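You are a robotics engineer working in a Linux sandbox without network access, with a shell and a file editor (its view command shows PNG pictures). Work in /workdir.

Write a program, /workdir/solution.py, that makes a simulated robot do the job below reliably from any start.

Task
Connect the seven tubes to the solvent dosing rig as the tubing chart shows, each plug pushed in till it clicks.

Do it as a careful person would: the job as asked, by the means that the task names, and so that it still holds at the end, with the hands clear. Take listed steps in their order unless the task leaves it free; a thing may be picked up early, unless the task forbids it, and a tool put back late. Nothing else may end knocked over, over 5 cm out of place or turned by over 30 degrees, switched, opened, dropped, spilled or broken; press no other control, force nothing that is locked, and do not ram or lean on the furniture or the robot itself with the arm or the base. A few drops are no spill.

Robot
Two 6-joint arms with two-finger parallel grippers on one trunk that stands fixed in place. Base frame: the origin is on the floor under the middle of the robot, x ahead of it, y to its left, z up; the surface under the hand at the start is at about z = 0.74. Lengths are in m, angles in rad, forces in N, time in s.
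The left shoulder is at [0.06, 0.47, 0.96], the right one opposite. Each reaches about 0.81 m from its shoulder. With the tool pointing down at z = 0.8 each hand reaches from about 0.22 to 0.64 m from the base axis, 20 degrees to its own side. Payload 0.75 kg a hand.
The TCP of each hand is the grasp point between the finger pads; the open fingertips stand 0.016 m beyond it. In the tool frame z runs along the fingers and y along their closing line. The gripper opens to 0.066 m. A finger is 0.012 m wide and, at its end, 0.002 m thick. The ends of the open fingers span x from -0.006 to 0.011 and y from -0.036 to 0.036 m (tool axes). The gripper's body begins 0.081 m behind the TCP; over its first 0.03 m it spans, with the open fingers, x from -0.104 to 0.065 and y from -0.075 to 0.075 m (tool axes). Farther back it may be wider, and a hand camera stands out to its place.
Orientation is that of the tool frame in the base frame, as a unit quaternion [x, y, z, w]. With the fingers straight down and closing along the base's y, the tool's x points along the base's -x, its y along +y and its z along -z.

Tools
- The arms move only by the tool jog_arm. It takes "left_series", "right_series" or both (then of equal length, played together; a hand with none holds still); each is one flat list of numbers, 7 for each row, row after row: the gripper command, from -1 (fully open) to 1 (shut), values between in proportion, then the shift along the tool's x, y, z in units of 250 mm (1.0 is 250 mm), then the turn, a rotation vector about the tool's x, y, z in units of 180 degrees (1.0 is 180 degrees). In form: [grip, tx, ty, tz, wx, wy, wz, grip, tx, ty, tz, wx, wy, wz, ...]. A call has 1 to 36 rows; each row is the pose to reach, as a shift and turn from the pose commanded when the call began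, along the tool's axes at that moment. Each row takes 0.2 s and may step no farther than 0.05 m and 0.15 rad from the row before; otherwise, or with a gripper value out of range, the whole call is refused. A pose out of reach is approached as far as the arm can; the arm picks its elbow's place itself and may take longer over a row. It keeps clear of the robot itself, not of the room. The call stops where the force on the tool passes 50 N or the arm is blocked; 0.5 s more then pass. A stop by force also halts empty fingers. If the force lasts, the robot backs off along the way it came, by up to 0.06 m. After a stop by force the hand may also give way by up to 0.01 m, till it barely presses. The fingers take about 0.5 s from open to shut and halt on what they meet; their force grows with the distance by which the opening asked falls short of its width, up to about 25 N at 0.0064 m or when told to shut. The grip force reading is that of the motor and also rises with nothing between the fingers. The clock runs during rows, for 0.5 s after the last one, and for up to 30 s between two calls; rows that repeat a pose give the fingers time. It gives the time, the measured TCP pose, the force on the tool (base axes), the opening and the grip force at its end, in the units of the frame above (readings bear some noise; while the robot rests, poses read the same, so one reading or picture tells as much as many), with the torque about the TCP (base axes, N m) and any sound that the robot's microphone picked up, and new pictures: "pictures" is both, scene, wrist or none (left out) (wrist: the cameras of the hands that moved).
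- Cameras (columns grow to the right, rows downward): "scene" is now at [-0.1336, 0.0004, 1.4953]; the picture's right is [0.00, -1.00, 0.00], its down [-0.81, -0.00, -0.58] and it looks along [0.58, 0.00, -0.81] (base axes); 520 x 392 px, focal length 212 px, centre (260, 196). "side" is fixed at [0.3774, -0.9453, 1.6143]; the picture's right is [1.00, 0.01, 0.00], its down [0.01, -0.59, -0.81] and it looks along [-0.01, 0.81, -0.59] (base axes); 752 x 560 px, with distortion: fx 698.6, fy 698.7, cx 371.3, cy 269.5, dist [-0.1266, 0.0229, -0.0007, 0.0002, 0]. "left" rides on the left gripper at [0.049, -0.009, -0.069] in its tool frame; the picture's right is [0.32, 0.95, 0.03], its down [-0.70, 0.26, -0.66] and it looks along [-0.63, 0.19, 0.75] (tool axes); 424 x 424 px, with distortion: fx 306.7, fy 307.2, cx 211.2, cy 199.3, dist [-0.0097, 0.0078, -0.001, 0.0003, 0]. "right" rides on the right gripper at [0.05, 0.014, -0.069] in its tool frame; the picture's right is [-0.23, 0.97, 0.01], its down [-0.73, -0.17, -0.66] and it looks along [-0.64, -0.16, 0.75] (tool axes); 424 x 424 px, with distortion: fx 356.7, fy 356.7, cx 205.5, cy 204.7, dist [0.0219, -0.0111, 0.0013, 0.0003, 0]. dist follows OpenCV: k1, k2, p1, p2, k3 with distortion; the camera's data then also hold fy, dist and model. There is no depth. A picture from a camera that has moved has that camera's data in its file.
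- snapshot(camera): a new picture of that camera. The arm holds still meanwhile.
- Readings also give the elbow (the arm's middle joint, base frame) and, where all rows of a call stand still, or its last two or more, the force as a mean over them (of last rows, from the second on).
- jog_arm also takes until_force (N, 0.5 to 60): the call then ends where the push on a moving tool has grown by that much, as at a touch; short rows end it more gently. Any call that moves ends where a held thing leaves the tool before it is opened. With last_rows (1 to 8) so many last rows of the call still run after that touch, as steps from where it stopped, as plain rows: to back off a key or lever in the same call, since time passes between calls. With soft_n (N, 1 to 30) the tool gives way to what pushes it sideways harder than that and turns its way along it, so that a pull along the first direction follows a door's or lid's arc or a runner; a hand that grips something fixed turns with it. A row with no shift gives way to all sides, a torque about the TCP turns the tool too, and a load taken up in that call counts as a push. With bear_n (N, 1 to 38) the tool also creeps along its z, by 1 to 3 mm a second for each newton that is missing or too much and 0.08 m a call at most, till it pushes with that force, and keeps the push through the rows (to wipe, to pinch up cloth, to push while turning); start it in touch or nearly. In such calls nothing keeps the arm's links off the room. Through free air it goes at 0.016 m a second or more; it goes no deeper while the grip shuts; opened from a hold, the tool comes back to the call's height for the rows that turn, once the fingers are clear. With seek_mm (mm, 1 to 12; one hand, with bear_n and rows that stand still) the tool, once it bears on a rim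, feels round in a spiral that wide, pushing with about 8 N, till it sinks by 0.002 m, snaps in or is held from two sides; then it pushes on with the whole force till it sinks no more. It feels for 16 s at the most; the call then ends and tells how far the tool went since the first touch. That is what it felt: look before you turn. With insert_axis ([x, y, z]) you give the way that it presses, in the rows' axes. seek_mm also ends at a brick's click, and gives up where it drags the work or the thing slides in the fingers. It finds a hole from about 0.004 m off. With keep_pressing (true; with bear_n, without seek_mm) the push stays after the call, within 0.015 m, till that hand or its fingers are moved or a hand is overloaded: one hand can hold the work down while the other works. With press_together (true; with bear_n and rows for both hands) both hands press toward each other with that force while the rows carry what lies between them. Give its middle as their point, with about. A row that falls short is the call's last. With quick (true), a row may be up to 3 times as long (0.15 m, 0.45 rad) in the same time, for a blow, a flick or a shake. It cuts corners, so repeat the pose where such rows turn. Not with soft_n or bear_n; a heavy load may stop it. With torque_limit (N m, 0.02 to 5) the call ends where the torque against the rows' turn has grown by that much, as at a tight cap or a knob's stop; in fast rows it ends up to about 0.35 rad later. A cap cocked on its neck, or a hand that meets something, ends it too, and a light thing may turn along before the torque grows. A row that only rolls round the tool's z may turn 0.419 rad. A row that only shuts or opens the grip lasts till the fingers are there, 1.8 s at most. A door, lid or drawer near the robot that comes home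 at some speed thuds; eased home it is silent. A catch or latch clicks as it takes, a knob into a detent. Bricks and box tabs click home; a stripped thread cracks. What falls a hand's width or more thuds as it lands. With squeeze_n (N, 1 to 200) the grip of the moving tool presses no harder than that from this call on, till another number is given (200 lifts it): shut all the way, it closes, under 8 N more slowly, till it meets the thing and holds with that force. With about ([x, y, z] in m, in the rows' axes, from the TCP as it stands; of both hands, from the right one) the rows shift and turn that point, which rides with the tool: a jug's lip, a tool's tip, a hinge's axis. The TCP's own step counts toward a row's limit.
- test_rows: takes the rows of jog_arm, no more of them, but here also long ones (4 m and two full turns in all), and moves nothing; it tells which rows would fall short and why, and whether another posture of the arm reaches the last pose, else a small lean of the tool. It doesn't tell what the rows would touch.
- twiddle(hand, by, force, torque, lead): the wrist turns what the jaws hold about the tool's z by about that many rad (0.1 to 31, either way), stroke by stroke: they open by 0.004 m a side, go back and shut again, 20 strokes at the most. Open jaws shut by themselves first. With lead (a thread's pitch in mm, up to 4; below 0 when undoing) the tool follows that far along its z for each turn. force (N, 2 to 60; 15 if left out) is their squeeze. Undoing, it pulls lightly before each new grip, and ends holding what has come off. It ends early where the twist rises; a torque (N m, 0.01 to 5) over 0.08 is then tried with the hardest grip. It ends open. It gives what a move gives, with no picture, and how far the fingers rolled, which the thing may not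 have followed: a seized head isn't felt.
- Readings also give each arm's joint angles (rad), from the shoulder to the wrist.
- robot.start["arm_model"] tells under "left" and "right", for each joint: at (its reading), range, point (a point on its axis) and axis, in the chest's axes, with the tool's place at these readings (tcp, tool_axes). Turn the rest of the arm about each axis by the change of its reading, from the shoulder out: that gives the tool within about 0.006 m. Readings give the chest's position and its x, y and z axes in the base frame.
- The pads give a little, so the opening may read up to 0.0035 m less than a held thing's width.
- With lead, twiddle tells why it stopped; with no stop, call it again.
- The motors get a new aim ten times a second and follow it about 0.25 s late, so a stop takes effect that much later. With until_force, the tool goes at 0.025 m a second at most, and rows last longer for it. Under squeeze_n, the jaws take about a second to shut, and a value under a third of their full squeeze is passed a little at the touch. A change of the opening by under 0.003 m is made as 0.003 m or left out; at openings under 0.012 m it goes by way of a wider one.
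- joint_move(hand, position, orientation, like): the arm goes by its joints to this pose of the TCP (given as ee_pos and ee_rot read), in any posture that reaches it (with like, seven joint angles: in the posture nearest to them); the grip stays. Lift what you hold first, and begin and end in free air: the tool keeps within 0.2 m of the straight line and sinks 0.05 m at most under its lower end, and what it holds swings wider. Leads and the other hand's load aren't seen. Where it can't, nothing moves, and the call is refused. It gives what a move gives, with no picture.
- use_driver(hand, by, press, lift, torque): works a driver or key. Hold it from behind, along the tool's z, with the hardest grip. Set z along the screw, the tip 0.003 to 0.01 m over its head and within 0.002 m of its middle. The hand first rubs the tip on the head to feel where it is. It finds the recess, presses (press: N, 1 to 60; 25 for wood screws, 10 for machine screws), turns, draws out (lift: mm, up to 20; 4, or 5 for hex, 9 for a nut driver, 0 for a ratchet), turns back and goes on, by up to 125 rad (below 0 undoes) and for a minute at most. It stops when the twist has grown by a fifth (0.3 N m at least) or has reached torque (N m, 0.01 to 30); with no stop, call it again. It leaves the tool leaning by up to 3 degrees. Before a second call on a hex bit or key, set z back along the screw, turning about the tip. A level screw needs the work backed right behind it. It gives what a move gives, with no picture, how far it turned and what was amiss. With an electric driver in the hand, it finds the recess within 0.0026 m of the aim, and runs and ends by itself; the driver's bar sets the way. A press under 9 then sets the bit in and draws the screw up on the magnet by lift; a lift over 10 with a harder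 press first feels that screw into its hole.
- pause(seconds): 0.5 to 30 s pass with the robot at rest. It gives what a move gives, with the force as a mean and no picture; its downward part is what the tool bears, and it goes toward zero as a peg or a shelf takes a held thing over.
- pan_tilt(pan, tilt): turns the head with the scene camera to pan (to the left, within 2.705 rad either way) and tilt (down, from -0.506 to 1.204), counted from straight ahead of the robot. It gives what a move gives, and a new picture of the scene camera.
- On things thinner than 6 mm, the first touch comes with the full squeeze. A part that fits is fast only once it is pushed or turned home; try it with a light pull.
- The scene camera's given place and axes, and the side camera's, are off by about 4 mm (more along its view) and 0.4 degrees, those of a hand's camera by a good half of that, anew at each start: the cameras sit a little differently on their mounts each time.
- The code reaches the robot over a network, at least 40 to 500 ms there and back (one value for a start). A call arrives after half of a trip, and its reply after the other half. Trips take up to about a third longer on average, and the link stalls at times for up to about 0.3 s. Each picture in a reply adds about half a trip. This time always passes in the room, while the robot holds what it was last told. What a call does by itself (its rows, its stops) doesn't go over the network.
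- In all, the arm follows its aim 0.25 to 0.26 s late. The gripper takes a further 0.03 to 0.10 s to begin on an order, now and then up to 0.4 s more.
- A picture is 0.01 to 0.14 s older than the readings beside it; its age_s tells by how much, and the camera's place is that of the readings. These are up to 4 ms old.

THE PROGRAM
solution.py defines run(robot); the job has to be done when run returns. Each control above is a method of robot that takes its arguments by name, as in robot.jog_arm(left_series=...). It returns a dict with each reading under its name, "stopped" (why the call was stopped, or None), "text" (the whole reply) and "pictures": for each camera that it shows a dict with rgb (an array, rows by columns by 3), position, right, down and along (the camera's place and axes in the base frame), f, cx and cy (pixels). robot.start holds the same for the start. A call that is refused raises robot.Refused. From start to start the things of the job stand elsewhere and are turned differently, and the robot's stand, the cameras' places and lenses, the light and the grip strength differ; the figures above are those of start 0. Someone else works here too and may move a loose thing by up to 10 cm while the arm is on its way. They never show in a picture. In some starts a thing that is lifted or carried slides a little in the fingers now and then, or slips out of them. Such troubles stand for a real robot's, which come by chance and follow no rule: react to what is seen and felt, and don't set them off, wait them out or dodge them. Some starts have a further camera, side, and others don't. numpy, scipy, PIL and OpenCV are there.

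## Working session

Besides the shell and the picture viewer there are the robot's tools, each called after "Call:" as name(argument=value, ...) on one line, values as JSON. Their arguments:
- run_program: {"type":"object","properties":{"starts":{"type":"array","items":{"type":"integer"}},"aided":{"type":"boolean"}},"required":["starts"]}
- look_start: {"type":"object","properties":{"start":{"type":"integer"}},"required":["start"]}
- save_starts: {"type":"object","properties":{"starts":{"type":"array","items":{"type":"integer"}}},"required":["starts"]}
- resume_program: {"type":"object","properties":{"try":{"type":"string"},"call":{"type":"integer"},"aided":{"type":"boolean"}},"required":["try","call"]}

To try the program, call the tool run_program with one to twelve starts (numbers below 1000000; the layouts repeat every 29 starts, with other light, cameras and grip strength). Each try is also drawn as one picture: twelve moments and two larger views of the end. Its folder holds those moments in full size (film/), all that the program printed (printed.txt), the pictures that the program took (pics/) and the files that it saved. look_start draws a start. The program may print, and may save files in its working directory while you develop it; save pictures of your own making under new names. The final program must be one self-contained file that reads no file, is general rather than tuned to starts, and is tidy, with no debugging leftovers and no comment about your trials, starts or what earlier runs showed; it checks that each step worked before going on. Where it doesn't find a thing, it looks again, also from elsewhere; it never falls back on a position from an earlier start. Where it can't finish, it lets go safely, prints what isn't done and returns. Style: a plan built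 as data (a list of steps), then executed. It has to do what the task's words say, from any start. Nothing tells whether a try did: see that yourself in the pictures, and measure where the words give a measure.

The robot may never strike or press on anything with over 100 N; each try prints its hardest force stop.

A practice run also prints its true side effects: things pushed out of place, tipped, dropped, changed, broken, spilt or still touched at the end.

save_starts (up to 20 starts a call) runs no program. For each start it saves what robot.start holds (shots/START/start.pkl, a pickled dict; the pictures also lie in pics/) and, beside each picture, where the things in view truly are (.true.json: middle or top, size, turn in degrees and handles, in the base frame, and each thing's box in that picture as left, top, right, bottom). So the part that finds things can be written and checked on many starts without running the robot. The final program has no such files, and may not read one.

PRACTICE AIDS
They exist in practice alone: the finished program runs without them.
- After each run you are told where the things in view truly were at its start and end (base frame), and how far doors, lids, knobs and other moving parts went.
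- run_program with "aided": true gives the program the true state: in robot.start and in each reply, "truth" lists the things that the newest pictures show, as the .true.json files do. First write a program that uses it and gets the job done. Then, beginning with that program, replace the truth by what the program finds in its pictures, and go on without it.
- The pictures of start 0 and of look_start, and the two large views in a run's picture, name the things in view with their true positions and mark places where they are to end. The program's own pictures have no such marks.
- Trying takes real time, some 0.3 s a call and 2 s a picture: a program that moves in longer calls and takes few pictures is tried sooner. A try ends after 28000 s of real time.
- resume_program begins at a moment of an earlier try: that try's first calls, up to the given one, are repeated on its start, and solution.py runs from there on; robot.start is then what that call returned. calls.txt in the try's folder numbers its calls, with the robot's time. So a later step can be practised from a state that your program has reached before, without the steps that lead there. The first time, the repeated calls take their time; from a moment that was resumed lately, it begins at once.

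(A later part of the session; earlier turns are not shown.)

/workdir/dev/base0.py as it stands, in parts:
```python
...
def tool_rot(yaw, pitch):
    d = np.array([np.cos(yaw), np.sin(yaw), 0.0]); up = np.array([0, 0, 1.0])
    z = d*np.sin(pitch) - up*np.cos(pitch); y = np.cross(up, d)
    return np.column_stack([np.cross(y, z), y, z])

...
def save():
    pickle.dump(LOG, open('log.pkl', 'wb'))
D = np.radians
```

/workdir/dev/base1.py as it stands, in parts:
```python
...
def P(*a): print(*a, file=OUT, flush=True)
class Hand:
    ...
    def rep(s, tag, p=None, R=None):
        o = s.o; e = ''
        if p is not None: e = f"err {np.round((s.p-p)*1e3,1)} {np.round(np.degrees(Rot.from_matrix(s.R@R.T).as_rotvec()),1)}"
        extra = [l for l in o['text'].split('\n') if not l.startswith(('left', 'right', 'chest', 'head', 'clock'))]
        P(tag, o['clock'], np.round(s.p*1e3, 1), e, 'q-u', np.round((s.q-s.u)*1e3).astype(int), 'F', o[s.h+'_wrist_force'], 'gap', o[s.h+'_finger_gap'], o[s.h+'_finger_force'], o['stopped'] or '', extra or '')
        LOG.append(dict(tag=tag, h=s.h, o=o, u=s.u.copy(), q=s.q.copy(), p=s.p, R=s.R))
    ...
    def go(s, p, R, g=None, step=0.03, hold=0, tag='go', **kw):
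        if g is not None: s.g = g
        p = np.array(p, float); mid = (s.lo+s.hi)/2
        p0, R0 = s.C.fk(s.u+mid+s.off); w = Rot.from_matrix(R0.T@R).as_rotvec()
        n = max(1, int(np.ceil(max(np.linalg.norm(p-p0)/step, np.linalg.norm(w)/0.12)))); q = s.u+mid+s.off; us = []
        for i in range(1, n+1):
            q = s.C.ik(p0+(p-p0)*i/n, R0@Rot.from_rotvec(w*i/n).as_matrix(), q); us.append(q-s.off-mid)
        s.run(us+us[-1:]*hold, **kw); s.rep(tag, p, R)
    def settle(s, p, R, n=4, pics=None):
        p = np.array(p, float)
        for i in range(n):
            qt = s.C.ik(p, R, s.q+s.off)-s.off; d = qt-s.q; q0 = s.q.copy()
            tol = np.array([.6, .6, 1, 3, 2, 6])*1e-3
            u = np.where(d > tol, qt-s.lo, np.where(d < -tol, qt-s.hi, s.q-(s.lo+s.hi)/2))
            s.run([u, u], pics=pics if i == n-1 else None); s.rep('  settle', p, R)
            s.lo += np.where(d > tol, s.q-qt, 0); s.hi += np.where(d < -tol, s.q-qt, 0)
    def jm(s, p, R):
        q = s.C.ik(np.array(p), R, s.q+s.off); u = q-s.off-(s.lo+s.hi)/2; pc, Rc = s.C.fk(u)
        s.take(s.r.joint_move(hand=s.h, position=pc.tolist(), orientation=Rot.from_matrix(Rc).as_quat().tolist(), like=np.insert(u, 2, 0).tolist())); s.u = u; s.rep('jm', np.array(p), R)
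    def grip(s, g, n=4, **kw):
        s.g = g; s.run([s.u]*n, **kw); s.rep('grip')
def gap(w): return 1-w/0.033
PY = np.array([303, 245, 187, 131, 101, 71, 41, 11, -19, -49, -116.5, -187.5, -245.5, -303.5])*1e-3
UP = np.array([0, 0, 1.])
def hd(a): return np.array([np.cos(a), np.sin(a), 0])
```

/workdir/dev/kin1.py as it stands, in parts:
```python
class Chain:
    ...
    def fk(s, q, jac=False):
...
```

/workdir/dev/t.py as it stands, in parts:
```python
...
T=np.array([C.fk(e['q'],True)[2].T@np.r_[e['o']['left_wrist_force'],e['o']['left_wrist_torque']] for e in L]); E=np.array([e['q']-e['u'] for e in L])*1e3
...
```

```bash
cd /workdir; for s in 0 4 17; do R=runs/007_start$s; sed '2,4d;7d' $R/out.txt | sed -E 's/\[[ 0-9.]+\] err/err/; s/  +/ /g; s/q-u.*gap/gap/' | sed -z 's/\n truth/ truth/g' | cut -c1-200; done
```

```text
Tue Jan 5 14:12:56 2027
 settle 6.9 err [ 2.7 -0.7 2.7] [-0.1 -0.3 -0. ] gap 0.0301 0.8 
grip 8.4 [303.9 249.2 757.8] gap 0.0115 24.8 
go 13.4 err [-3.5 -0.4 0.5] [0.1 0.1 0.4] gap 0.0115 24.9 
touch [0.4858 0.1301 0.7968]
touch [0.4819 0.1304 0.7969]
== offset 0 0
 pre 16.2 err [-3.1 0.4 -0.2] [ 0. -0. 0.1] gap 0.0115 24.8  truth [-3.6 0.8 -0.6] -89.0 90 None
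 push 2 17.6 err [ 3. 0.1 -0.4] [ 0.2 0.1 -0.1] gap 0.0115 24.8  truth [ 2.4 0.4 -1. ] -90.0 89 [-5.69, 2.44, 1.95]
 push 5 19.0 err [ 3.7 0. -0.1] [ 0.3 -0. 0. ] gap 0.0115 25.7  truth [ 3.4 0.4 -1. ] -90.0 89 [-6.67, 1.01, -0.43]
 push 8 20.4 err [ 4.6 0. -0.1] [ 0.4 0.1 -0.2] gap 0.0115 24.6  truth [4.4 0. 0. ] -91.0 89 [-10.51, 3.87, 0.91]
 push 11 21.8 err [ 5.1 0.1 -0.1] [ 0.3 0.1 -0.2] gap 0.0115 24.9  truth [5.4 0. 0. ] -91.0 89 [-12.37, 2.79, 0.53]
 push 14 23.2 err [7.5 0.1 0. ] [ 0.3 -0. -0.2] gap 0.0115 24.8  truth [7.4 0. 0. ] -91.0 89 [-12.57, 2.48, -1.54]
 push 17 24.6 err [10. 0.1 0.4] [ 0.2 -0. 0. ] gap 0.0115 25.2 ['heard: snap'] truth [ 9.4 -0.4 -0.4] -92.0 88 [-16.39, 2.92, -1.05]
 relax 25.9 err [9.7 0.1 0.5] [ 0.3 0.2 -0.1] gap 0.0115 24.5  truth [ 9.4 -0.4 -0.4] -92.0 88 None
 pull 27.5 err [-28.9 -0.9 -9. ] [ 0.8 0.6 -0.1] gap 0.0115 24.7 ['heard: pop'] truth [-29.6 -1. -8.2] -91.0 91 None
== offset 1.5 0
 pre 30.2 err [-3.6 0.8 0.8] [ 0. -0.2 0.3] gap 0.0115 25.3  truth [-2.6 2.4 0.8] -90.0 91 None
 push 2 31.7 err [ 2.7 -1.2 0.2] [ 0. 0.1 -0.1] gap 0.0115 25.1  truth [ 3.4 0. -0.6] -91.0 90 [-7.26, 4.54, 2.71]
 push 5 33.1 err [ 3.5 -1. 0.2] [-0. 0.3 -0.3] gap 0.0115 25.1  truth [ 3.4 0. -0.6] -91.0 90 [-8.6, 4.05, 1.54]
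 push 8 34.5 err [ 5.2 -1.4 -0.1] [-0.2 -0. 0.1] gap 0.0115 25.4  truth [ 5.4 0. -0.6] -91.0 90 [-10.08, 2.83, 0.93]
 push 11 35.9 err [ 6.4 -1.2 0.2] [-0.1 0. -0.2] gap 0.0115 24.9  truth [ 6.4 0. -0.6] -91.0 90 [-12.09, 2.79, 0.95]
 push 14 37.3 err [ 9.2 -1.2 -0.1] [-0.1 -0.2 -0.6] gap 0.0115 25.5 ['heard: snap'] truth [ 9.4 0. -0.2] -91.0 91 [-11.5, 1.88, -0.07]
 relax 38.5 err [ 9.3 -1.5 -0.2] [ 0. -0.1 -0.1] gap 0.0115 24.8  truth [ 9.4 0. -0.2] -91.0 91 None
 pull 40.1 err [-28.5 -1. -10.2] [ 0.6 0.5 -0.3] gap 0.0115 25.0 ['heard: pop'] truth [-28.6 0.4 -9.5] -90.0 93 None
Tue Jan 5 14:14:12 2027
Tue Jan 5 14:12:56 2027
 settle 6.4 err [ 0.7 -0.1 3.6] [ 0.1 -0.3 -0.2] gap 0.0304 1.2 
grip 8.0 [385.3 204.4 748.2] gap 0.0112 22.2 
go 12.7 err [-2.7 -0.2 -0. ] [-0. 0.1 0.5] gap 0.0112 21.8 
touch [0.5443 0.1252 0.7856]
touch [0.5426 0.1249 0.7843]
== offset 0 0
 pre 15.7 err [-3.3 0.4 -0.2] [ 0.2 -0. -0.3] gap 0.0112 22.1  truth [-3.9 -0.2 -0.7] -90.0 92 None
 push 2 17.2 err [ 1.7 0.4 -0.2] [0.2 0.2 0.1] gap 0.0112 22.0  truth [ 1.1 -0.2 -0.7] -90.0 92 [-9.95, 5.97, 4.06]
 push 5 18.8 err [ 1.8 0.4 -0.2] [0.2 0.4 0.2] gap 0.0112 22.3  truth [ 1.1 -0.2 -0.7] -90.0 92 [-12.1, 5.82, 4.04]
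 push 8 20.3 err [ 4.4 1.2 -0. ] [0.2 0.1 0.2] gap 0.0112 22.1  truth [ 4. 2.3 -0.3] -86.0 93 [-13.95, 5.96, 3.47]
 push 11 21.9 err [ 5.2 1.4 -0.1] [0.1 0.1 0.3] gap 0.0112 22.1  truth [ 5. 2.3 -0.3] -86.0 93 [-14.51, 5.05, 2.25]
 push 14 23.4 err [ 5.8 1.3 -0. ] [0.2 0.3 0.3] gap 0.0112 21.7  truth [ 5. 2.3 -0.3] -86.0 93 [-17.0, 5.25, 2.41]
 push 17 24.9 err [ 8.9 1.8 -0.1] [-0.1 -0.2 0.3] gap 0.0112 22.1 ['heard: snap'] truth [8. 2.3 0.7] -86.0 93 [-15.79, 3.6, -0.33]
 relax 26.3 err [9. 1.4 0. ] [-0.1 0.1 0.6] gap 0.0112 22.0  truth [8. 2.3 0.7] -86.0 93 None
 pull 28.0 err [-28.1 2.7 -11.9] [ 0.7 0.6 -0.1] gap 0.0112 21.7 ['heard: pop'] truth [-28. 5. -11.] -84.0 94 None
== offset 1.5 0
 pre 31.0 err [-3.2 -0.3 0.1] [ 0.1 -0.1 -0.2] gap 0.0112 22.4  truth [-4.2 1.7 0.4] -82.0 95 None
 push 2 32.6 err [ 0.9 -1.2 0.3] [0.1 0.1 0. ] gap 0.0112 21.6  truth [-0.2 0.7 0.4] -82.0 95 [-10.25, 5.28, 3.46]
 push 5 34.1 err [ 0.9 -1.2 0.3] [ 0.1 0.2 -0.1] gap 0.0112 22.3  truth [-0.2 0.7 0.4] -82.0 95 [-12.45, 5.55, 3.59]
 push 8 35.7 err [ 0.9 -1.2 0.3] [ 0.2 0.2 -0.1] gap 0.0112 21.7  truth [-0.2 0.7 0.4] -82.0 95 [-13.56, 4.83, 3.29]
 push 11 37.2 err [ 1. -1.2 0.3] [0.1 0.3 0. ] gap 0.0112 21.1  truth [-0.2 0.7 0.4] -82.0 95 [-16.43, 4.68, 3.22]
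 push 14 38.8 err [ 1.1 -1.3 0.2] [0.1 0.3 0.1] gap 0.0112 21.8  truth [-0.2 0.7 0.4] -82.0 95 [-19.25, 4.18, 2.27]
 push 17 40.3 err [ 1.3 -1.3 -0.2] [0.3 0.3 0.1] gap 0.0112 22.0  truth [-0.3 1.4 0.8] -80.0 96 [-23.95, 5.75, 2.66]
 push 20 41.8 err [ 1. -1.3 -0.4] [0.3 0.3 0.1] gap 0.0112 21.7  truth [-0.4 1.8 0.8] -79.0 96 [-24.36, 5.47, 1.76]
 push 23 43.4 err [ 1. -1.3 -0.4] [0.2 0.3 0. ] gap 0.0112 21.9  truth [-0.4 0.8 0.8] -79.0 96 [-24.51, 4.79, 1.5]
 push 26 45.0 err [ 1.9 -1.1 -0.5] [ 0.3 0.2 -0.1] gap 0.0112 22.3  truth [-0.5 2.1 1.1] -78.0 97 [-25.07, 4.3, -0.22]
 relax 46.3 err [ 1.5 -1.8 -0.7] [ 0.2 0.2 -0.1] gap 0.0112 22.1  truth [-0.6 1.4 0.1] -77.0 97 None
 pull 48.0 err [-30.2 2.2 -11.7] [0.8 0.9 0.1] gap 0.0112 22.0  truth [-32.5 6.1 -10.9] -78.0 97 None
Tue Jan 5 14:14:09 2027
Tue Jan 5 14:12:56 2027
 settle 6.3 err [ 0.6 -1.7 1.9] [-0.2 -0.3 -0.3] gap 0.03 0.2 
grip 8.0 [353.4 311.8 755.8] gap 0.0117 33.1 
go 12.6 err [-2. 1.9 0.3] [0.1 0.2 0.3] gap 0.0113 32.9 
touch [0.5388 0.1623 0.7978]
touch [0.5324 0.1661 0.7991]
== offset 0 0
 pre 15.6 err [-2.9 -0.2 -0.4] [0.1 0.1 0.1] gap 0.0113 32.7  truth [-3.5 -0.6 0. ] -90.0 89 None
 push 2 17.1 err [1.9 0.5 0.3] [-0.1 0.2 0.2] gap 0.0113 32.9  truth [ 1.5 -0.2 0. ] -89.0 89 [-8.91, 3.93, 3.16]
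 push 5 18.5 err [ 2.5 0.2 -0.6] [-0. 0.2 0. ] gap 0.0113 32.8  truth [ 1.5 -0.6 0. ] -90.0 89 [-7.53, 2.32, 0.59]
 push 8 20.0 err [ 4.1 0.3 -1. ] [-0. -0. -0.3] gap 0.0113 32.1  truth [ 3.3 -4.6 -2.1] -98.0 86 [-8.25, 1.19, -0.76]
 push 11 21.4 err [ 4.8 0.6 -1. ] [-0.1 -0.1 -0.2] gap 0.0113 33.3  truth [ 4.3 -4.6 -2.1] -98.0 86 [-10.78, 0.01, -1.26]
 push 14 22.9 err [ 5.6 0.8 -1. ] [-0. -0. -0.3] gap 0.0113 32.7  truth [ 4.3 -4.6 -2.1] -98.0 86 [-13.22, 1.48, 0.21]
 push 17 24.4 err [ 5.9 1. -0.9] [-0.1 0.1 -0.4] gap 0.0113 32.8  truth [ 5.2 -5. -2.1] -99.0 86 [-17.24, 1.56, -1.16]
 push 20 25.8 err [ 6.4 1.2 -0.9] [-0. 0.1 -0.3] gap 0.0113 32.9  truth [ 5.2 -4.9 -2.5] -99.0 85 [-19.5, 1.27, -0.89]
 push 23 27.3 err [ 6.7 1.3 -0.8] [-0.1 0. -0.2] gap 0.0113 32.9  truth [ 5.2 -4.9 -2.5] -99.0 85 [-20.84, 0.74, -0.59]
 push 26 28.8 err [ 7.3 1.3 -1. ] [-0.1 0.1 0.1] gap 0.0113 32.5  truth [ 6.2 -4.9 -2.5] -99.0 85 [-26.2, 1.31, 0.21]
 relax 30.0 err [ 6.9 -0.1 -1.4] [-0.1 0.2 0. ] gap 0.0113 32.7  truth [ 6.3 -4.6 -2.1] -98.0 86 None
 pull 31.7 err [-29. -2.4 -9.3] [ 0.3 0.4 -0.3] gap 0.0113 33.3  truth [-29.7 -5.6 -11.1] -98.0 86 None
== offset 1.5 0
 pre 34.6 err [-3. -0.1 0.3] [ 0.3 -0.1 -0.2] gap 0.0113 33.1  truth [-2.7 0.8 0.9] -97.0 86 None
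 push 2 36.1 err [ 1. -0.1 -0. ] [0.2 0.3 0.3] gap 0.0113 33.6  truth [1.3 0.8 0.9] -97.0 86 [-10.4, 4.98, 4.11]
 push 5 37.5 err [ 1.2 0.1 -0.3] [-0. 0.4 0.2] gap 0.0113 33.1  truth [1.4 1.2 0.9] -96.0 86 [-11.33, 3.44, 4.87]
 push 8 39.0 err [ 1. 0.3 -0.3] [ 0.2 0.5 -0. ] gap 0.0113 33.3  truth [1.4 1.2 1.3] -96.0 87 [-14.29, 3.44, 2.63]
 push 11 40.5 err [ 1.2 0.4 -0.3] [0.1 0.5 0.2] gap 0.0113 33.2  truth [1.4 1.5 1.3] -95.0 87 [-15.97, 2.69, 2.43]
 push 14 41.9 err [ 1.4 0.6 -0.5] [0. 0.5 0.3] gap 0.0113 32.4  truth [1.4 1.5 1.3] -95.0 87 [-19.14, 4.18, 3.37]
 push 17 43.4 err [ 1.5 0.8 -0.6] [-0.1 0.4 0.5] gap 0.0113 33.6  truth [1.4 1.5 1.3] -95.0 87 [-22.14, 1.67, 3.37]
 push 20 44.9 err [ 1.6 0.9 -0.5] [-0. 0.4 0.4] gap 0.0113 33.1  truth [1.4 1.5 1.3] -95.0 87 [-23.59, 1.79, 1.94]
 push 23 46.3 err [ 1.6 1.1 -0.5] [0.1 0.5 0.3] gap 0.0113 32.7  truth [1.4 1.5 1.3] -95.0 87 [-27.29, 4.01, 2.54]
 push 26 47.8 err [ 1.5 1.3 -0.4] [0.1 0.5 0.2] gap 0.0113 32.9  truth [1.4 1.5 1.3] -95.0 87 [-29.99, 3.37, 2.22]
 relax 49.1 err [ 1.1 -0.6 -0.6] [-0. 0.3 0.4] gap 0.0113 33.0  truth [1.4 1.5 0.3] -95.0 87 None
 pull 50.7 err [-29. -2.1 -9.3] [ 0.6 0.6 -0.1] gap 0.0113 33.2  truth [-28.6 0.2 -7.7] -96.0 87 None
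Tue Jan 5 14:15:28 2027
```

```bash
cd /workdir; cat dev/base0.py dev/kin1.py dev/base1.py - > solution.py <<'EOF'
CFG = {0.2853: ([1.22, 0.3, -0.33, -3.37, 0.11, -2.29], [0.5139, 0.1182, 0.7846, -0.0159, 1.0383]),
       4: ([-0.03, 0.57, -0.84, -0.59, 1.45, 0.09], [0.5718, 0.1122, 0.7734, -0.0706, 1.0001]),
       17: ([-0.59, 0.64, -1.07, -0.55, 3.04, -0.53], [0.5676, 0.1521, 0.7856, 0.0442, 1.0445])}
K = np.array([90, 265, 227, 60, 100, 36.])
B = np.array([4.5, 13, 11, 5, 5, 8])*1e-3
def run(robot):
    G = lambda o: [t for t in o['truth'] if t['name'] == 'green tube plug' and t['centre'][1] > 0.1][0]
    g = G(robot.start); c = np.array(g['centre']); yaw = D(g['yaw']+90)
    off, rig = CFG[{0.301: 0.2853, 0.389: 4, 0.353: 17}[c[0]]]
    L = Hand(robot, 'left', off); R = Hand(robot, 'right', np.zeros(6))
    ry = rig[3]; port = lambda i: np.array(rig[:3])+rig[4]*PY[i]*hd(ry+np.pi/2)
    def tip():
        g = G(L.o); b = D(g['tilt']-90)
        return np.array(g['centre'])+0.0207*rig[4]*(hd(ry)*np.cos(b)+UP*np.sin(b))
    def tr(): g = G(L.o); P('      truth', np.round((tip()-port(7))*1e3, 1), g['tilt'], L.o.get('left_mean force'), np.round((g['centre']-L.p)*1e3))
    try:
        th = D(30)
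        R.jm([0.35, -0.3, 0.95], tool_rot(0, 0))
        Rg = tool_rot(yaw, th); pg = c-0.001*hd(yaw)+0.0117*UP
        L.jm(pg+0.08*UP, Rg)
        L.go(pg+0.02*UP, Rg, g=gap(0.026)); L.settle(pg-0.002*UP, Rg, 1)
        L.grip(1)
        L.go(pg+0.06*UP, Rg)
        Ri = tool_rot(ry, th); d = hd(ry); e = hd(ry+np.pi/2); touch = port(7)-(0.0215+0.0068)*d+0.0122*UP
        L.go(touch-0.03*d+0.01*UP, Ri, pics='wrist'); touch0 = touch = L.p+port(7)-tip()
        lag = (L.lo+L.hi)/2
        for k, (mode, dy, dz) in enumerate([('w', 0, 0), ('w', 2, 0), ('w', 0, 2), ('s', 0, 2), ('s', 2, 0), ('w', -1.5, -1.5), ('s', -1.5, -1.5), ('w', 2.5, -2.5), ('s', 2.5, -2.5)]):
            P('== offset', mode, dy, dz)
            t = touch+np.array([0, dy, dz])*1e-3
            ik = lambda a: L.C.ik(t+a*d, Ri, L.q+L.off)-L.off
            sg = np.sign(ik(0)-ik(-0.01))
            for i in range(2):
                u = ik(-0.003)-lag; back = u-sg*np.maximum(abs(ik(-0.02)-ik(-0.004)), np.array([12, 32, 30, 14, 14, 18])*1e-3)
                L.run([back, back, (back+u)/2, u], pics='wrist' if i else None); lag = L.q-L.u
            L.rep(' pre', t, Ri); tr()
            Jm = L.C.fk(L.q, True)[2]; W = Jm[:3].T/K[:, None]
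            if mode == 's':
                L.run([L.u]*3, bear_n=8, seek_mm=5, insert_axis=(L.C.fk(L.u)[1].T@d).tolist(), pics='wrist'); L.u = L.q.copy(); L.rep(' seek', t, Ri); tr()
            else:
                us = [ik(min(0.003, -0.003+0.001*i))-lag+W@(d*max(0, (i-6)*0.3)+3.0*e*np.cos(i*np.pi/2)+4.5*UP*np.sin(i*np.pi/2)) for i in range(1, 17)]
                us += [ik(0.003)-lag+W@d*4]*3
                L.run(us, pics='wrist'); L.rep(' wig', t, Ri); tr()
            for f0, f1 in ((4, 12), (12, 18), (18, 24), (24, 30)):
                q = L.C.ik(L.p+0.002*d, Ri, L.q+L.off)-L.off
                us = [q-lag+W@(d*(f0+(f1-f0)*i/8)+1.5*e*np.cos(i*np.pi/2)+4.5*UP*np.sin(i*np.pi/2)) for i in range(1, 9)]
                L.run(us+[q-lag+W@d*f1]*2, pics='wrist'); L.rep(f' push {f1}', t, Ri); tr()
                if 'snap' in L.o['text'] or (tip()-port(7))@d < 0.0025: break
            u = L.q-lag
            L.run([(L.u+u)/2, u, u])
            if (tip()-port(7))@d > 0.007:
                L.grip(gap(0.018), 2); L.settle(touch0+0.009*d, Ri, 2); L.grip(1)
            L.run([ik(a)-lag-f*W@d for a, f in ((0.0, 3), (-0.005, 8), (-0.015, 12), (-0.03, 6), (-0.03, 0))], pics='wrist'); L.rep(' pull', t, Ri); tr()
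            touch = L.p+port(7)-tip()
    finally:
        save()
EOF
```

```text
(no output)
```

Call:
run_program(starts=[0,4,17], aided=true)

```text
start 0: the program ran to its end; ended at 209 s after 99 calls; force stops 0; side effects: dosing green tube a is still touched; picture: runs/008_start0/film.png
truly, at the start (base frame, m): red tube middle [0.35, 0.201, 0.744]; red tube plug middle [0.343, 0.425, 0.746], turned -30.0 degrees; red tube plug middle [0.371, -0.027, 0.746], turned -8.0 degrees; orange tube middle [0.237, 0.025, 0.742]; orange tube plug middle [0.24, 0.25, 0.746], turned 17.0 degrees; orange tube plug middle [0.226, -0.195, 0.746], turned 34.0 degrees; yellow tube middle [0.441, 0.159, 0.742]; yellow tube plug middle [0.489, 0.385, 0.746], turned -4.0 degrees; yellow tube plug middle [0.376, -0.061, 0.746], turned -26.0 degrees; green tube middle [0.338, 0.034, 0.747]; green tube plug middle [0.301, 0.257, 0.746], turned 13.0 degrees; green tube plug middle [0.356, -0.195, 0.746], turned -176.0 degrees; blue tube middle [0.447, 0.064, 0.743]; blue tube plug middle [0.486, 0.288, 0.746], turned -4.0 degrees; blue tube plug middle [0.441, -0.164, 0.746], turned -5.0 degrees; purple tube middle [0.274, 0.22, 0.742]
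truly, at the end (base frame, m): red tube middle [0.363, 0.2, 0.744]; red tube plug middle [0.377, -0.029, 0.746], turned -12.0 degrees; orange tube middle [0.237, 0.025, 0.742]; orange tube plug middle [0.24, 0.25, 0.746], turned 17.0 degrees; orange tube plug middle [0.226, -0.195, 0.746], turned 34.0 degrees; yellow tube middle [0.441, 0.159, 0.742]; yellow tube plug middle [0.489, 0.385, 0.746], turned -4.0 degrees; yellow tube plug middle [0.376, -0.061, 0.746], turned -26.0 degrees; green tube middle [0.344, -0.014, 0.75]; green tube plug middle [0.462, 0.132, 0.773], turned -90.0 degrees; green tube plug middle [0.327, -0.235, 0.746], turned 179.0 degrees; blue tube middle [0.447, 0.064, 0.743]; blue tube plug middle [0.486, 0.288, 0.746], turned -4.0 degrees; blue tube plug middle [0.441, -0.164, 0.746], turned -5.0 degrees; purple tube middle [0.274, 0.22, 0.742]; purple tube plug middle [0.268, 0.451, 0.746], turned 2.0 degrees

start 4: the program ran to its end; ended at 206 s after 77 calls; force stops 0; side effects: dosing green tube a is still touched; picture: runs/008_start4/film.png
truly, at the start (base frame, m): red tube middle [0.438, 0.21, 0.735]; red tube plug middle [0.49, 0.428, 0.737], turned 18.0 degrees; red tube plug middle [0.398, -0.015, 0.736], turned -1.0 degrees; orange tube middle [0.298, 0.119, 0.733]; orange tube plug middle [0.313, 0.349, 0.736], turned -4.0 degrees; orange tube plug middle [0.285, -0.11, 0.736], turned -9.0 degrees; yellow tube middle [0.473, 0.206, 0.733]; yellow tube plug middle [0.539, 0.406, 0.736], turned -61.0 degrees; yellow tube plug middle [0.449, -0.018, 0.736], turned -25.0 degrees; green tube middle [0.367, -0.016, 0.733]; green tube plug middle [0.389, 0.212, 0.736], turned -3.0 degrees; green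 tube plug middle [0.398, -0.237, 0.736], turned 27.0 degrees; blue tube middle [0.525, 0.047, 0.733]; blue tube plug middle [0.511, 0.275, 0.736], turned 13.0 degrees; blue tube plug middle [0.485, -0.177, 0.736], turned -20.0 degrees; purple tube middle [0.335, 0.125, 0.733]
truly, at the end (base frame, m): red tube middle [0.444, 0.209, 0.735]; red tube plug middle [0.49, 0.429, 0.737], turned 18.0 degrees; red tube plug middle [0.401, -0.017, 0.736], turned -12.0 degrees; orange tube middle [0.298, 0.119, 0.733]; orange tube plug middle [0.313, 0.349, 0.736], turned -4.0 degrees; orange tube plug middle [0.285, -0.11, 0.736], turned -9.0 degrees; yellow tube middle [0.471, 0.205, 0.733]; yellow tube plug middle [0.539, 0.406, 0.736], turned -60.0 degrees; yellow tube plug middle [0.45, -0.021, 0.736], turned -19.0 degrees; green tube middle [0.41, -0.006, 0.735]; green tube plug middle [0.544, 0.132, 0.755], turned -30.0 degrees; green tube plug middle [0.392, -0.22, 0.736], turned 13.0 degrees; blue tube middle [0.499, 0.05, 0.733]; blue tube plug middle [0.51, 0.278, 0.736], turned -1.0 degrees; blue tube plug middle [0.487, -0.179, 0.736], turned -11.0 degrees; purple tube middle [0.335, 0.125, 0.733]

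start 17: the program crashed; ended at 121 s after 55 calls; force stops 0; side effects: dosing green tube a is still touched; picture: runs/008_start17/film.png
truly, at the start (base frame, m): red tube middle [0.438, 0.257, 0.741]; red tube plug middle [0.469, 0.486, 0.745], turned -9.0 degrees; red tube plug middle [0.401, 0.029, 0.745], turned -5.0 degrees; orange tube middle [0.326, 0.023, 0.741]; orange tube plug middle [0.254, 0.232, 0.745], turned 21.0 degrees; orange tube plug middle [0.304, -0.195, 0.745], turned -33.0 degrees; yellow tube middle [0.42, 0.156, 0.742]; yellow tube plug middle [0.444, 0.386, 0.745], turned 169.0 degrees; yellow tube plug middle [0.404, -0.075, 0.745], turned -6.0 degrees; green tube middle [0.379, 0.09, 0.742]; green tube plug middle [0.353, 0.32, 0.745], turned 6.0 degrees; green tube plug middle [0.399, -0.141, 0.745], turned 6.0 degrees; blue tube middle [0.476, 0.162, 0.741]; blue tube plug middle [0.493, 0.38, 0.745], turned -24.0 degrees; blue tube plug middle [0.49, -0.058, 0.745], turned -23.0 degrees; purple tube middle [0.368, 0.207, 0.741]
truly, at the end (base frame, m): red tube middle [0.438, 0.257, 0.741]; red tube plug middle [0.469, 0.486, 0.745], turned -9.0 degrees; red tube plug middle [0.401, 0.029, 0.745], turned -5.0 degrees; orange tube middle [0.326, 0.023, 0.741]; orange tube plug middle [0.254, 0.232, 0.745], turned 20.0 degrees; orange tube plug middle [0.304, -0.195, 0.745], turned -33.0 degrees; yellow tube middle [0.42, 0.156, 0.742]; yellow tube plug middle [0.444, 0.386, 0.745], turned 169.0 degrees; yellow tube plug middle [0.404, -0.075, 0.745], turned -6.0 degrees; green tube middle [0.408, 0.047, 0.75]; green tube plug middle [0.554, 0.164, 0.782], turned -86.0 degrees; green tube plug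 middle [0.401, -0.162, 0.745], turned 16.0 degrees; blue tube middle [0.476, 0.162, 0.741]; blue tube plug middle [0.493, 0.38, 0.745], turned -24.0 degrees; blue tube plug middle [0.49, -0.058, 0.745], turned -23.0 degrees; purple tube middle [0.358, 0.208, 0.741]
Traceback (most recent call last):
  File "solution.py", line 165, in run
    L.run([ik(a)-lag-f*W@d for a, f in ((0.0, 3), (-0.005, 8), (-0.015, 12), (-0.03, 6), (-0.03, 0))], pics='wrist'); L.rep(' pull', t, Ri); tr()
    ~~~~~^^^^^^^^^^^^^^^^^^^^^^^^^^^^^^^^^^^^^^^^^^^^^^^^^^^^^^^^^^^^^^^^^^^^^^^^^^^^^^^^^^^^^^^^^^^^^^^^^^^^^^^^^^^
  File "solution.py", line 88, in run
    s.take(s.r.jog_arm(**kw)); s.u = us[-1].copy()
           ~~~~~~~~~~~^^^^^^
Refused: row 1 steps farther than a row can; nothing moved
```

```bash
cd /workdir; for s in 0 4 17; do R=runs/008_start$s; grep -v -E '^(go|jm|grip|  settle)' $R/out.txt | sed -E 's/\[[ 0-9.]+\] err/err/; s/  +/ /g; s/\] \[[-0-9. ]+\] q-u.*gap [0-9.]+ [0-9.]+/]/; s/stopped in row . .left hand.: (.{20}).*/\1/' | sed -z 's/\n truth/ truth/g; s/\n pre/ pre/g' | grep -v pull | cut -c1-160; done
```

```text
== offset w 0 0 pre 16.1 err [-3.1 1. -0.4]  truth [-2.6 2. -0.6] 90 None [ 5. -0. -12.]
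 wig 20.6 err [ 3.6 -1. -0.3]  truth [ 3.4 0. -0.2] 91 [-6.72, 2.15, 1.07] [ 4. -0. -12.]
 push 12 23.2 err [ 8.1 -1. -0.5]  truth [ 7.4 0. -0.2] 91 None [ 4. -0. -12.]
 push 18 25.8 err [10.4 -1. -0.4] ['heard: snap'] truth [ 9.4 0. -0.2] 91 None [ 4. -0. -12.]
== offset w 2 0 pre 36.0 err [-3.3 -0.6 0.7]  truth [-2.6 1. -0.2] 91 None [ 4. -1. -14.]
 wig 40.4 err [ 3.4 -1.8 -1.3]  truth [ 3.4 0. -0.1] 94 [-6.68, 1.98, -0.26] [ 4. -1. -13.]
 push 12 43.0 err [ 5.9 -2.4 -1.6]  truth [ 5.4 0. -0.1] 94 None [ 3. -0. -13.]
 push 18 45.6 err [ 7.3 -2.6 -2.2]  truth [ 5.3 0. -0.7] 95 None [ 2. -0. -13.]
 push 24 48.2 err [13.7 -2.4 -0.9] ['heard: snap'] truth [ 9.4 0. -0.6] 90 None [ -1. -0. -12.]
== offset w 0 2 pre 58.7 err [-4.3 -0.7 0.9]  truth [-3.6 -1. 3.9] 94 None [ 4. -1. -15.]
 wig 63.1 err [ 2.7 -0.3 -2.7]  truth [ 2.4 0. -0.5] 93 [-4.65, 0.62, -2.24] [ 3. -0. -15.]
 push 12 65.7 err [ 5.4 -0.1 -3.1]  truth [ 5.4 0. -0.5] 93 None [ 3. -1. -15.]
 push 18 68.3 err [10.2 -0.1 -1.7] ['heard: snap'] truth [ 9.4 0. -0.6] 90 None [ 3. -1. -15.]
== offset s 0 2 pre 78.6 err [-3.7 0.3 -0.5]  truth [-2.6 0. 1.4] 90 None [ 5. -1. -13.]
 seek 85.7 err [ 8.3 -0.4 -1.7] it sank and bears ag truth [ 8.4 0. -0.4] 88 [-9.74, 4.72, 1.76] [ 4. -0. -12.]
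 push 12 88.2 err [ 9.7 -0.7 -2.4]  truth [ 9.4 0. -1. ] 89 None [ 4. -0. -13.]
 push 18 90.9 err [11.1 -0.7 -2.4]  truth [ 9.4 0. -0.6] 90 None [ 2. 0. -13.]
 push 24 93.5 err [15. -0.7 0.6]  truth [ 9.4 0. -1. ] 89 None [ -2. 0. -16.]
 push 30 96.1 err [15.4 -0.9 0.7]  truth [9.4 0. 0. ] 89 None [ -2. 0. -15.]
== offset s 2 0 pre 106.4 err [-0.9 0.9 0.3]  truth [-1.6 3. 0. ] 89 None [ 5. -1. -15.]
 seek 115.6 err [10.1 -3.2 -1.2] it sank and bears ag truth [ 8.4 0. -0.2] 91 [-10.51, 4.97, 1.21] [ 4. 0. -14.]
 push 12 118.2 err [11.5 -3.1 -2.4]  truth [ 9.4 0. -0.5] 93 None [ 4. 0. -14.]
 push 18 120.8 err [13.6 -2.8 -2.1]  truth [ 9.4 0. -0.2] 91 None [ 1. -0. -13.]
 push 24 123.4 err [15.8 -2.9 -1.6]  truth [ 9.4 0. -0.6] 90 None [ -1. -0. -14.]
 push 30 126.0 err [17.1 -3. -1.5]  truth [ 9.4 0. -0.6] 90 None [ -2. -0. -14.]
== offset w -1.5 -1.5 pre 136.4 err [-3.6 -1. -1. ]  truth [-3.6 -3. -2.2] 91 None [ 5. -1. -14.]
 wig 140.8 err [ 0.9 -0.9 -3. ]  truth [ 0.4 -2. -4.6] 90 [-8.72, 2.36, 1.06] [ 4. -0. -14.]
 push 12 143.4 err [ 0.9 -2.7 -4.2]  truth [ 0.4 -5. -6.2] 91 None [ 4. -1. -15.]
== offset s -1.5 -1.5 pre 149.2 err [-1.6 0.3 0.3]  truth [-1.6 -1. -1.2] 91 None [ 4. -0. -15.]
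 seek 155.9 err [7.3 2.1 2.8] it sank and bears ag truth [ 5.4 1. -0.7] 87 [-8.92, 0.72, -1.1] [ 3. -0. -15.]
 push 12 158.6 err [11. 1.2 2.3] ['heard: snap'] truth [ 9.4 0. -0.4] 88 None [ 3. -0. -15.]
== offset w 2.5 -2.5 pre 168.9 err [-4.2 -0.3 -0.1]  truth [-4.6 2. -2.2] 91 None [ 5. -1. -13.]
 wig 173.3 err [ 0.9 -2.5 -3.5]  truth [ 0.4 0. -6.2] 91 [-7.8, 2.06, 0.06] [ 5. -1. -13.]
 push 12 175.9 err [ 0.9 -3.8 -5.3]  truth [ 0.4 -1. -8.2] 91 None [ 5. -1. -13.]
== offset s 2.5 -2.5 pre 181.5 err [-3.3 -0.4 0.5]  truth [-2.6 2. -1.8] 92 None [ 6. -1. -13.]
 seek 198.3 err [10. -3. 4.4] it sank and bears ag truth [ 8.4 0. -1.1] 86 [-11.03, 3.72, 0.46] [ 3. -0. -14.]
 push 12 201.0 err [11.5 -3. 2.1] ['heard: snap'] truth [9.4 0. 0.2] 92 None [ 3. -0. -12.]
== offset w 0 0 pre 15.7 err [-2.7 0.1 0.5]  truth [-2.9 0.4 0.2] 89 None [ 2. -1. -12.]
 wig 20.2 err [ 3.3 0.6 -1.7]  truth [3. 0.4 0. ] 94 [-8.82, 3.77, 4.43] [ 2. -2. -12.]
 push 12 23.0 err [ 5. 0.5 -1.8]  truth [5. 0.4 0. ] 94 None [ 2. -1. -12.]
 push 18 25.7 err [ 8. 0.4 -1.6] ['heard: snap'] truth [8. 0.4 0. ] 94 None [ 2. -1. -12.]
== offset w 2 0 pre 37.9 err [-3. -0. 0.]  truth [-3. 1.4 0.4] 95 None [ 1. -2. -15.]
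 wig 42.6 err [ 2.9 -1.2 -1.4]  truth [2.9 0.4 0.1] 97 [-7.39, 2.54, 2.41] [ 1. -2. -14.]
 push 12 45.3 err [ 3.5 -1.3 -1.8]  truth [2.9 0.4 0.5] 98 None [ -0. -2. -14.]
 push 18 48.0 err [ 5.7 -1.5 -1.6]  truth [3.9 0.4 0.1] 97 None [ -1. -1. -14.]
 push 24 50.8 err [10.9 -1.2 -0.6] ['heard: snap'] truth [9. 0.4 0. ] 94 None [ -1. -2. -14.]
== offset w 0 2 pre 61.8 err [-2.5 0.2 0.1]  truth [-2. -0.6 2.7] 93 None [ 4. -2. -11.]
 wig 66.3 err [ 2.6 0.8 -1.9]  truth [ 3.1 0.4 -0. ] 91 [-8.07, 3.2, 0.62] [ 4. -2. -11.]
 push 12 69.0 err [ 4.9 1. -2.1]  truth [5.1 0.4 0.3] 92 None [ 4. -2. -11.]
 push 18 71.8 err [ 8.9 0.8 -2.2] ['heard: snap'] truth [9.1 0.4 0.3] 92 None [ 4. -2. -11.]
== offset s 0 2 pre 83.1 err [-2.6 -0.5 -0.4]  truth [-3. -0.6 2.8] 96 None [ 3. -1. -8.]
 seek 99.0 err [ 6.6 -2.3 -5.2] it sank and bears ag truth [-0.5 -2.4 7.2] 124 [-11.88, 3.05, 0.75] [ 0. -1. -9.]
 push 12 101.7 err [ 7.2 -4.2 -3.6]  truth [-0.9 -4.4 9.8] 126 None [-0. -1. -8.]
== offset s 2 0 pre 107.8 err [-0.1 1.1 0.5]  truth [-0.3 2.7 0.3] 128 None [ 0. -2. -9.]
 seek 120.8 err [ 6.3 -1.9 -3.8] it sank and bears ag truth [-0.1 0.9 0.1] 143 [-12.26, 5.59, -0.74] [-2. -1. -8.]
 push 12 123.5 err [ 6.8 -2.6 -4.9]  truth [ 0.3 -0. -0.4] 145 None [-2. -1. -8.]
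== offset w -1.5 -1.5 pre 129.5 err [-3.1 -0.3 1.3]  truth [-3. -2. 0.8] 146 None [-2. -1. -8.]
 wig 134.0 err [-0.2 -2.9 -1.7]  truth [-1. -4. -2.2] 146 [-12.4, 3.86, 7.65] [-2. -1. -8.]
 push 12 136.7 err [-0.1 -2.9 -1.7]  truth [-1. -5. -2.2] 146 None [-3. -2. -8.]
== offset s -1.5 -1.5 pre 142.7 err [-2.6 0.9 0. ]  truth [-2. -1. -2.2] 146 None [-1. -2. -9.]
 seek 160.2 err [-0.2 -0. -1.2] ['the left tool went since the first touch: [0.0003, 0.0005, 0.0002]'] truth [-1. -2. -2.2] 146 [-12.66, 2.71, 3.69] [-3. -2. -7
 push 12 162.9 err [-0.3 -1.6 -3.8]  truth [-1.3 -3. -5. ] 147 None [-3. -1. -8.]
== offset w 2.5 -2.5 pre 169.0 err [1.2 2.4 0. ]  truth [-0.1 4.9 -0.9] 143 None [-2. -1. -7.]
 wig 173.6 err [ 1.1 -2.4 -3.6]  truth [-0.1 -0.1 -4.9] 143 [-7.57, 1.87, -1.23] [-2. -1. -7.]
 push 12 176.3 err [ 1.3 -2.7 -4.1]  truth [-0.1 -0.1 -5.9] 143 None [-3. -1. -8.]
== offset s 2.5 -2.5 pre 182.2 err [-3.1 0.1 0.5]  truth [-2.4 2. -2.7] 144 None [-2. -2. -8.]
 seek 199.7 err [0.1 3.4 0.5] ['the left tool went since the first touch: [0.001, 0.0047, 0.0021]'] truth [-0.1 5.9 -1.9] 143 [-12.77, 1.96, 0.93] [-4. -1. -7.]
 push 12 202.5 err [-0. 2.8 -0.2]  truth [-0.7 5. -2.4] 145 None [-3. -2. -7.]
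== offset w 0 0 pre 15.4 err [-3.6 0.6 -0.8]  truth [-3.5 -0.6 0. ] 89 None [ 8. -4. -15.]
 wig 19.9 err [ 3.8 0.7 -1.6]  truth [ 3.4 -0.6 -2.5] 85 [-6.58, 1.74, 1.34] [ 7. -4. -16.]
 push 12 22.6 err [ 6.4 1.4 -1.6]  truth [ 5.4 -0.6 -2.5] 85 None [ 7. -5. -16.]
 push 18 25.3 err [ 7.2 1.7 -1.9]  truth [ 6.4 -0.6 -2.5] 85 None [ 7. -5. -15.]
 push 24 27.9 err [10.7 2.3 -2.4] ['heard: snap'] truth [ 9.5 -0.6 -3.1] 86 None [ 6. -6. -16.]
== offset w 2 0 pre 38.6 err [-2.9 0.1 0.4]  truth [-2.5 1.4 1. ] 89 None [ 9. -3. -18.]
 wig 43.1 err [ 3.2 -0.4 -1.7]  truth [ 3.5 -0.6 -2.7] 87 [-5.95, 1.32, 1.3] [ 8. -5. -19.]
 push 12 45.8 err [ 5.5 -0. -1.9]  truth [ 5.5 -0.6 -2.7] 87 None [ 8. -5. -18.]
 push 18 48.4 err [10.5 0.5 -2. ] ['heard: snap'] truth [10.5 -0.6 -2.7] 87 None [ 8. -6. -18.]
== offset w 0 2 pre 58.8 err [-3.6 0.2 0.1]  truth [-3.5 0.4 2.4] 90 None [ 10. -3. -19.]
 wig 63.3 err [ 3.5 1. -2.9]  truth [ 3.5 0.4 -2.1] 86 [-6.65, 1.26, -1.13] [ 10. -4. -19.]
 push 12 66.0 err [ 6. 1. -3.7]  truth [ 5.5 0.4 -2.4] 88 None [ 9. -4. -20.]
 push 18 68.7 err [ 7.7 1.1 -4.6]  truth [ 6.5 -0.6 -3. ] 89 None [ 9. -5. -20.]
 push 24 71.3 err [11.9 1.6 -4. ] ['heard: snap'] truth [10.5 -0.6 -2.4] 88 None [ 8. -6. -19.]
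== offset s 0 2 pre 82.8 err [-3.4 -0.7 0.3]  truth [ 7.5 0.4 -2.5] 93 None [ 56. 0. -21.]
 seek 104.5 err [56.4 -3.4 4.6] ['the left tool went since the first touch: [0.0002, 0.0003, 0.007]'] truth [ 7.5 0.4 -2.5] 93 [-8.45, 1.64, 2.39] [ -4. 3. -25.
 push 12 107.1 err [56.4 -2.7 4.8]  truth [ 7.5 0.4 -2.5] 93 None [ -4. 2. -25.]
 push 18 109.7 err [55.8 -4.5 4.2] stopped in row 10 (left hand): the arm was blocked (hand on something outside); the commanded pose is now the measured one ['
 push 24 112.4 err [55.8 -4.2 4.4] ['stops so far: 1'] truth [ 7.5 0.4 -2.5] 93 None [ -3. 4. -25.]
 push 30 115.0 err [56.2 -3.7 4.5] ['stops so far: 1'] truth [ 7.5 0.4 -2.5] 93 None [ -3. 3. -25.]
```

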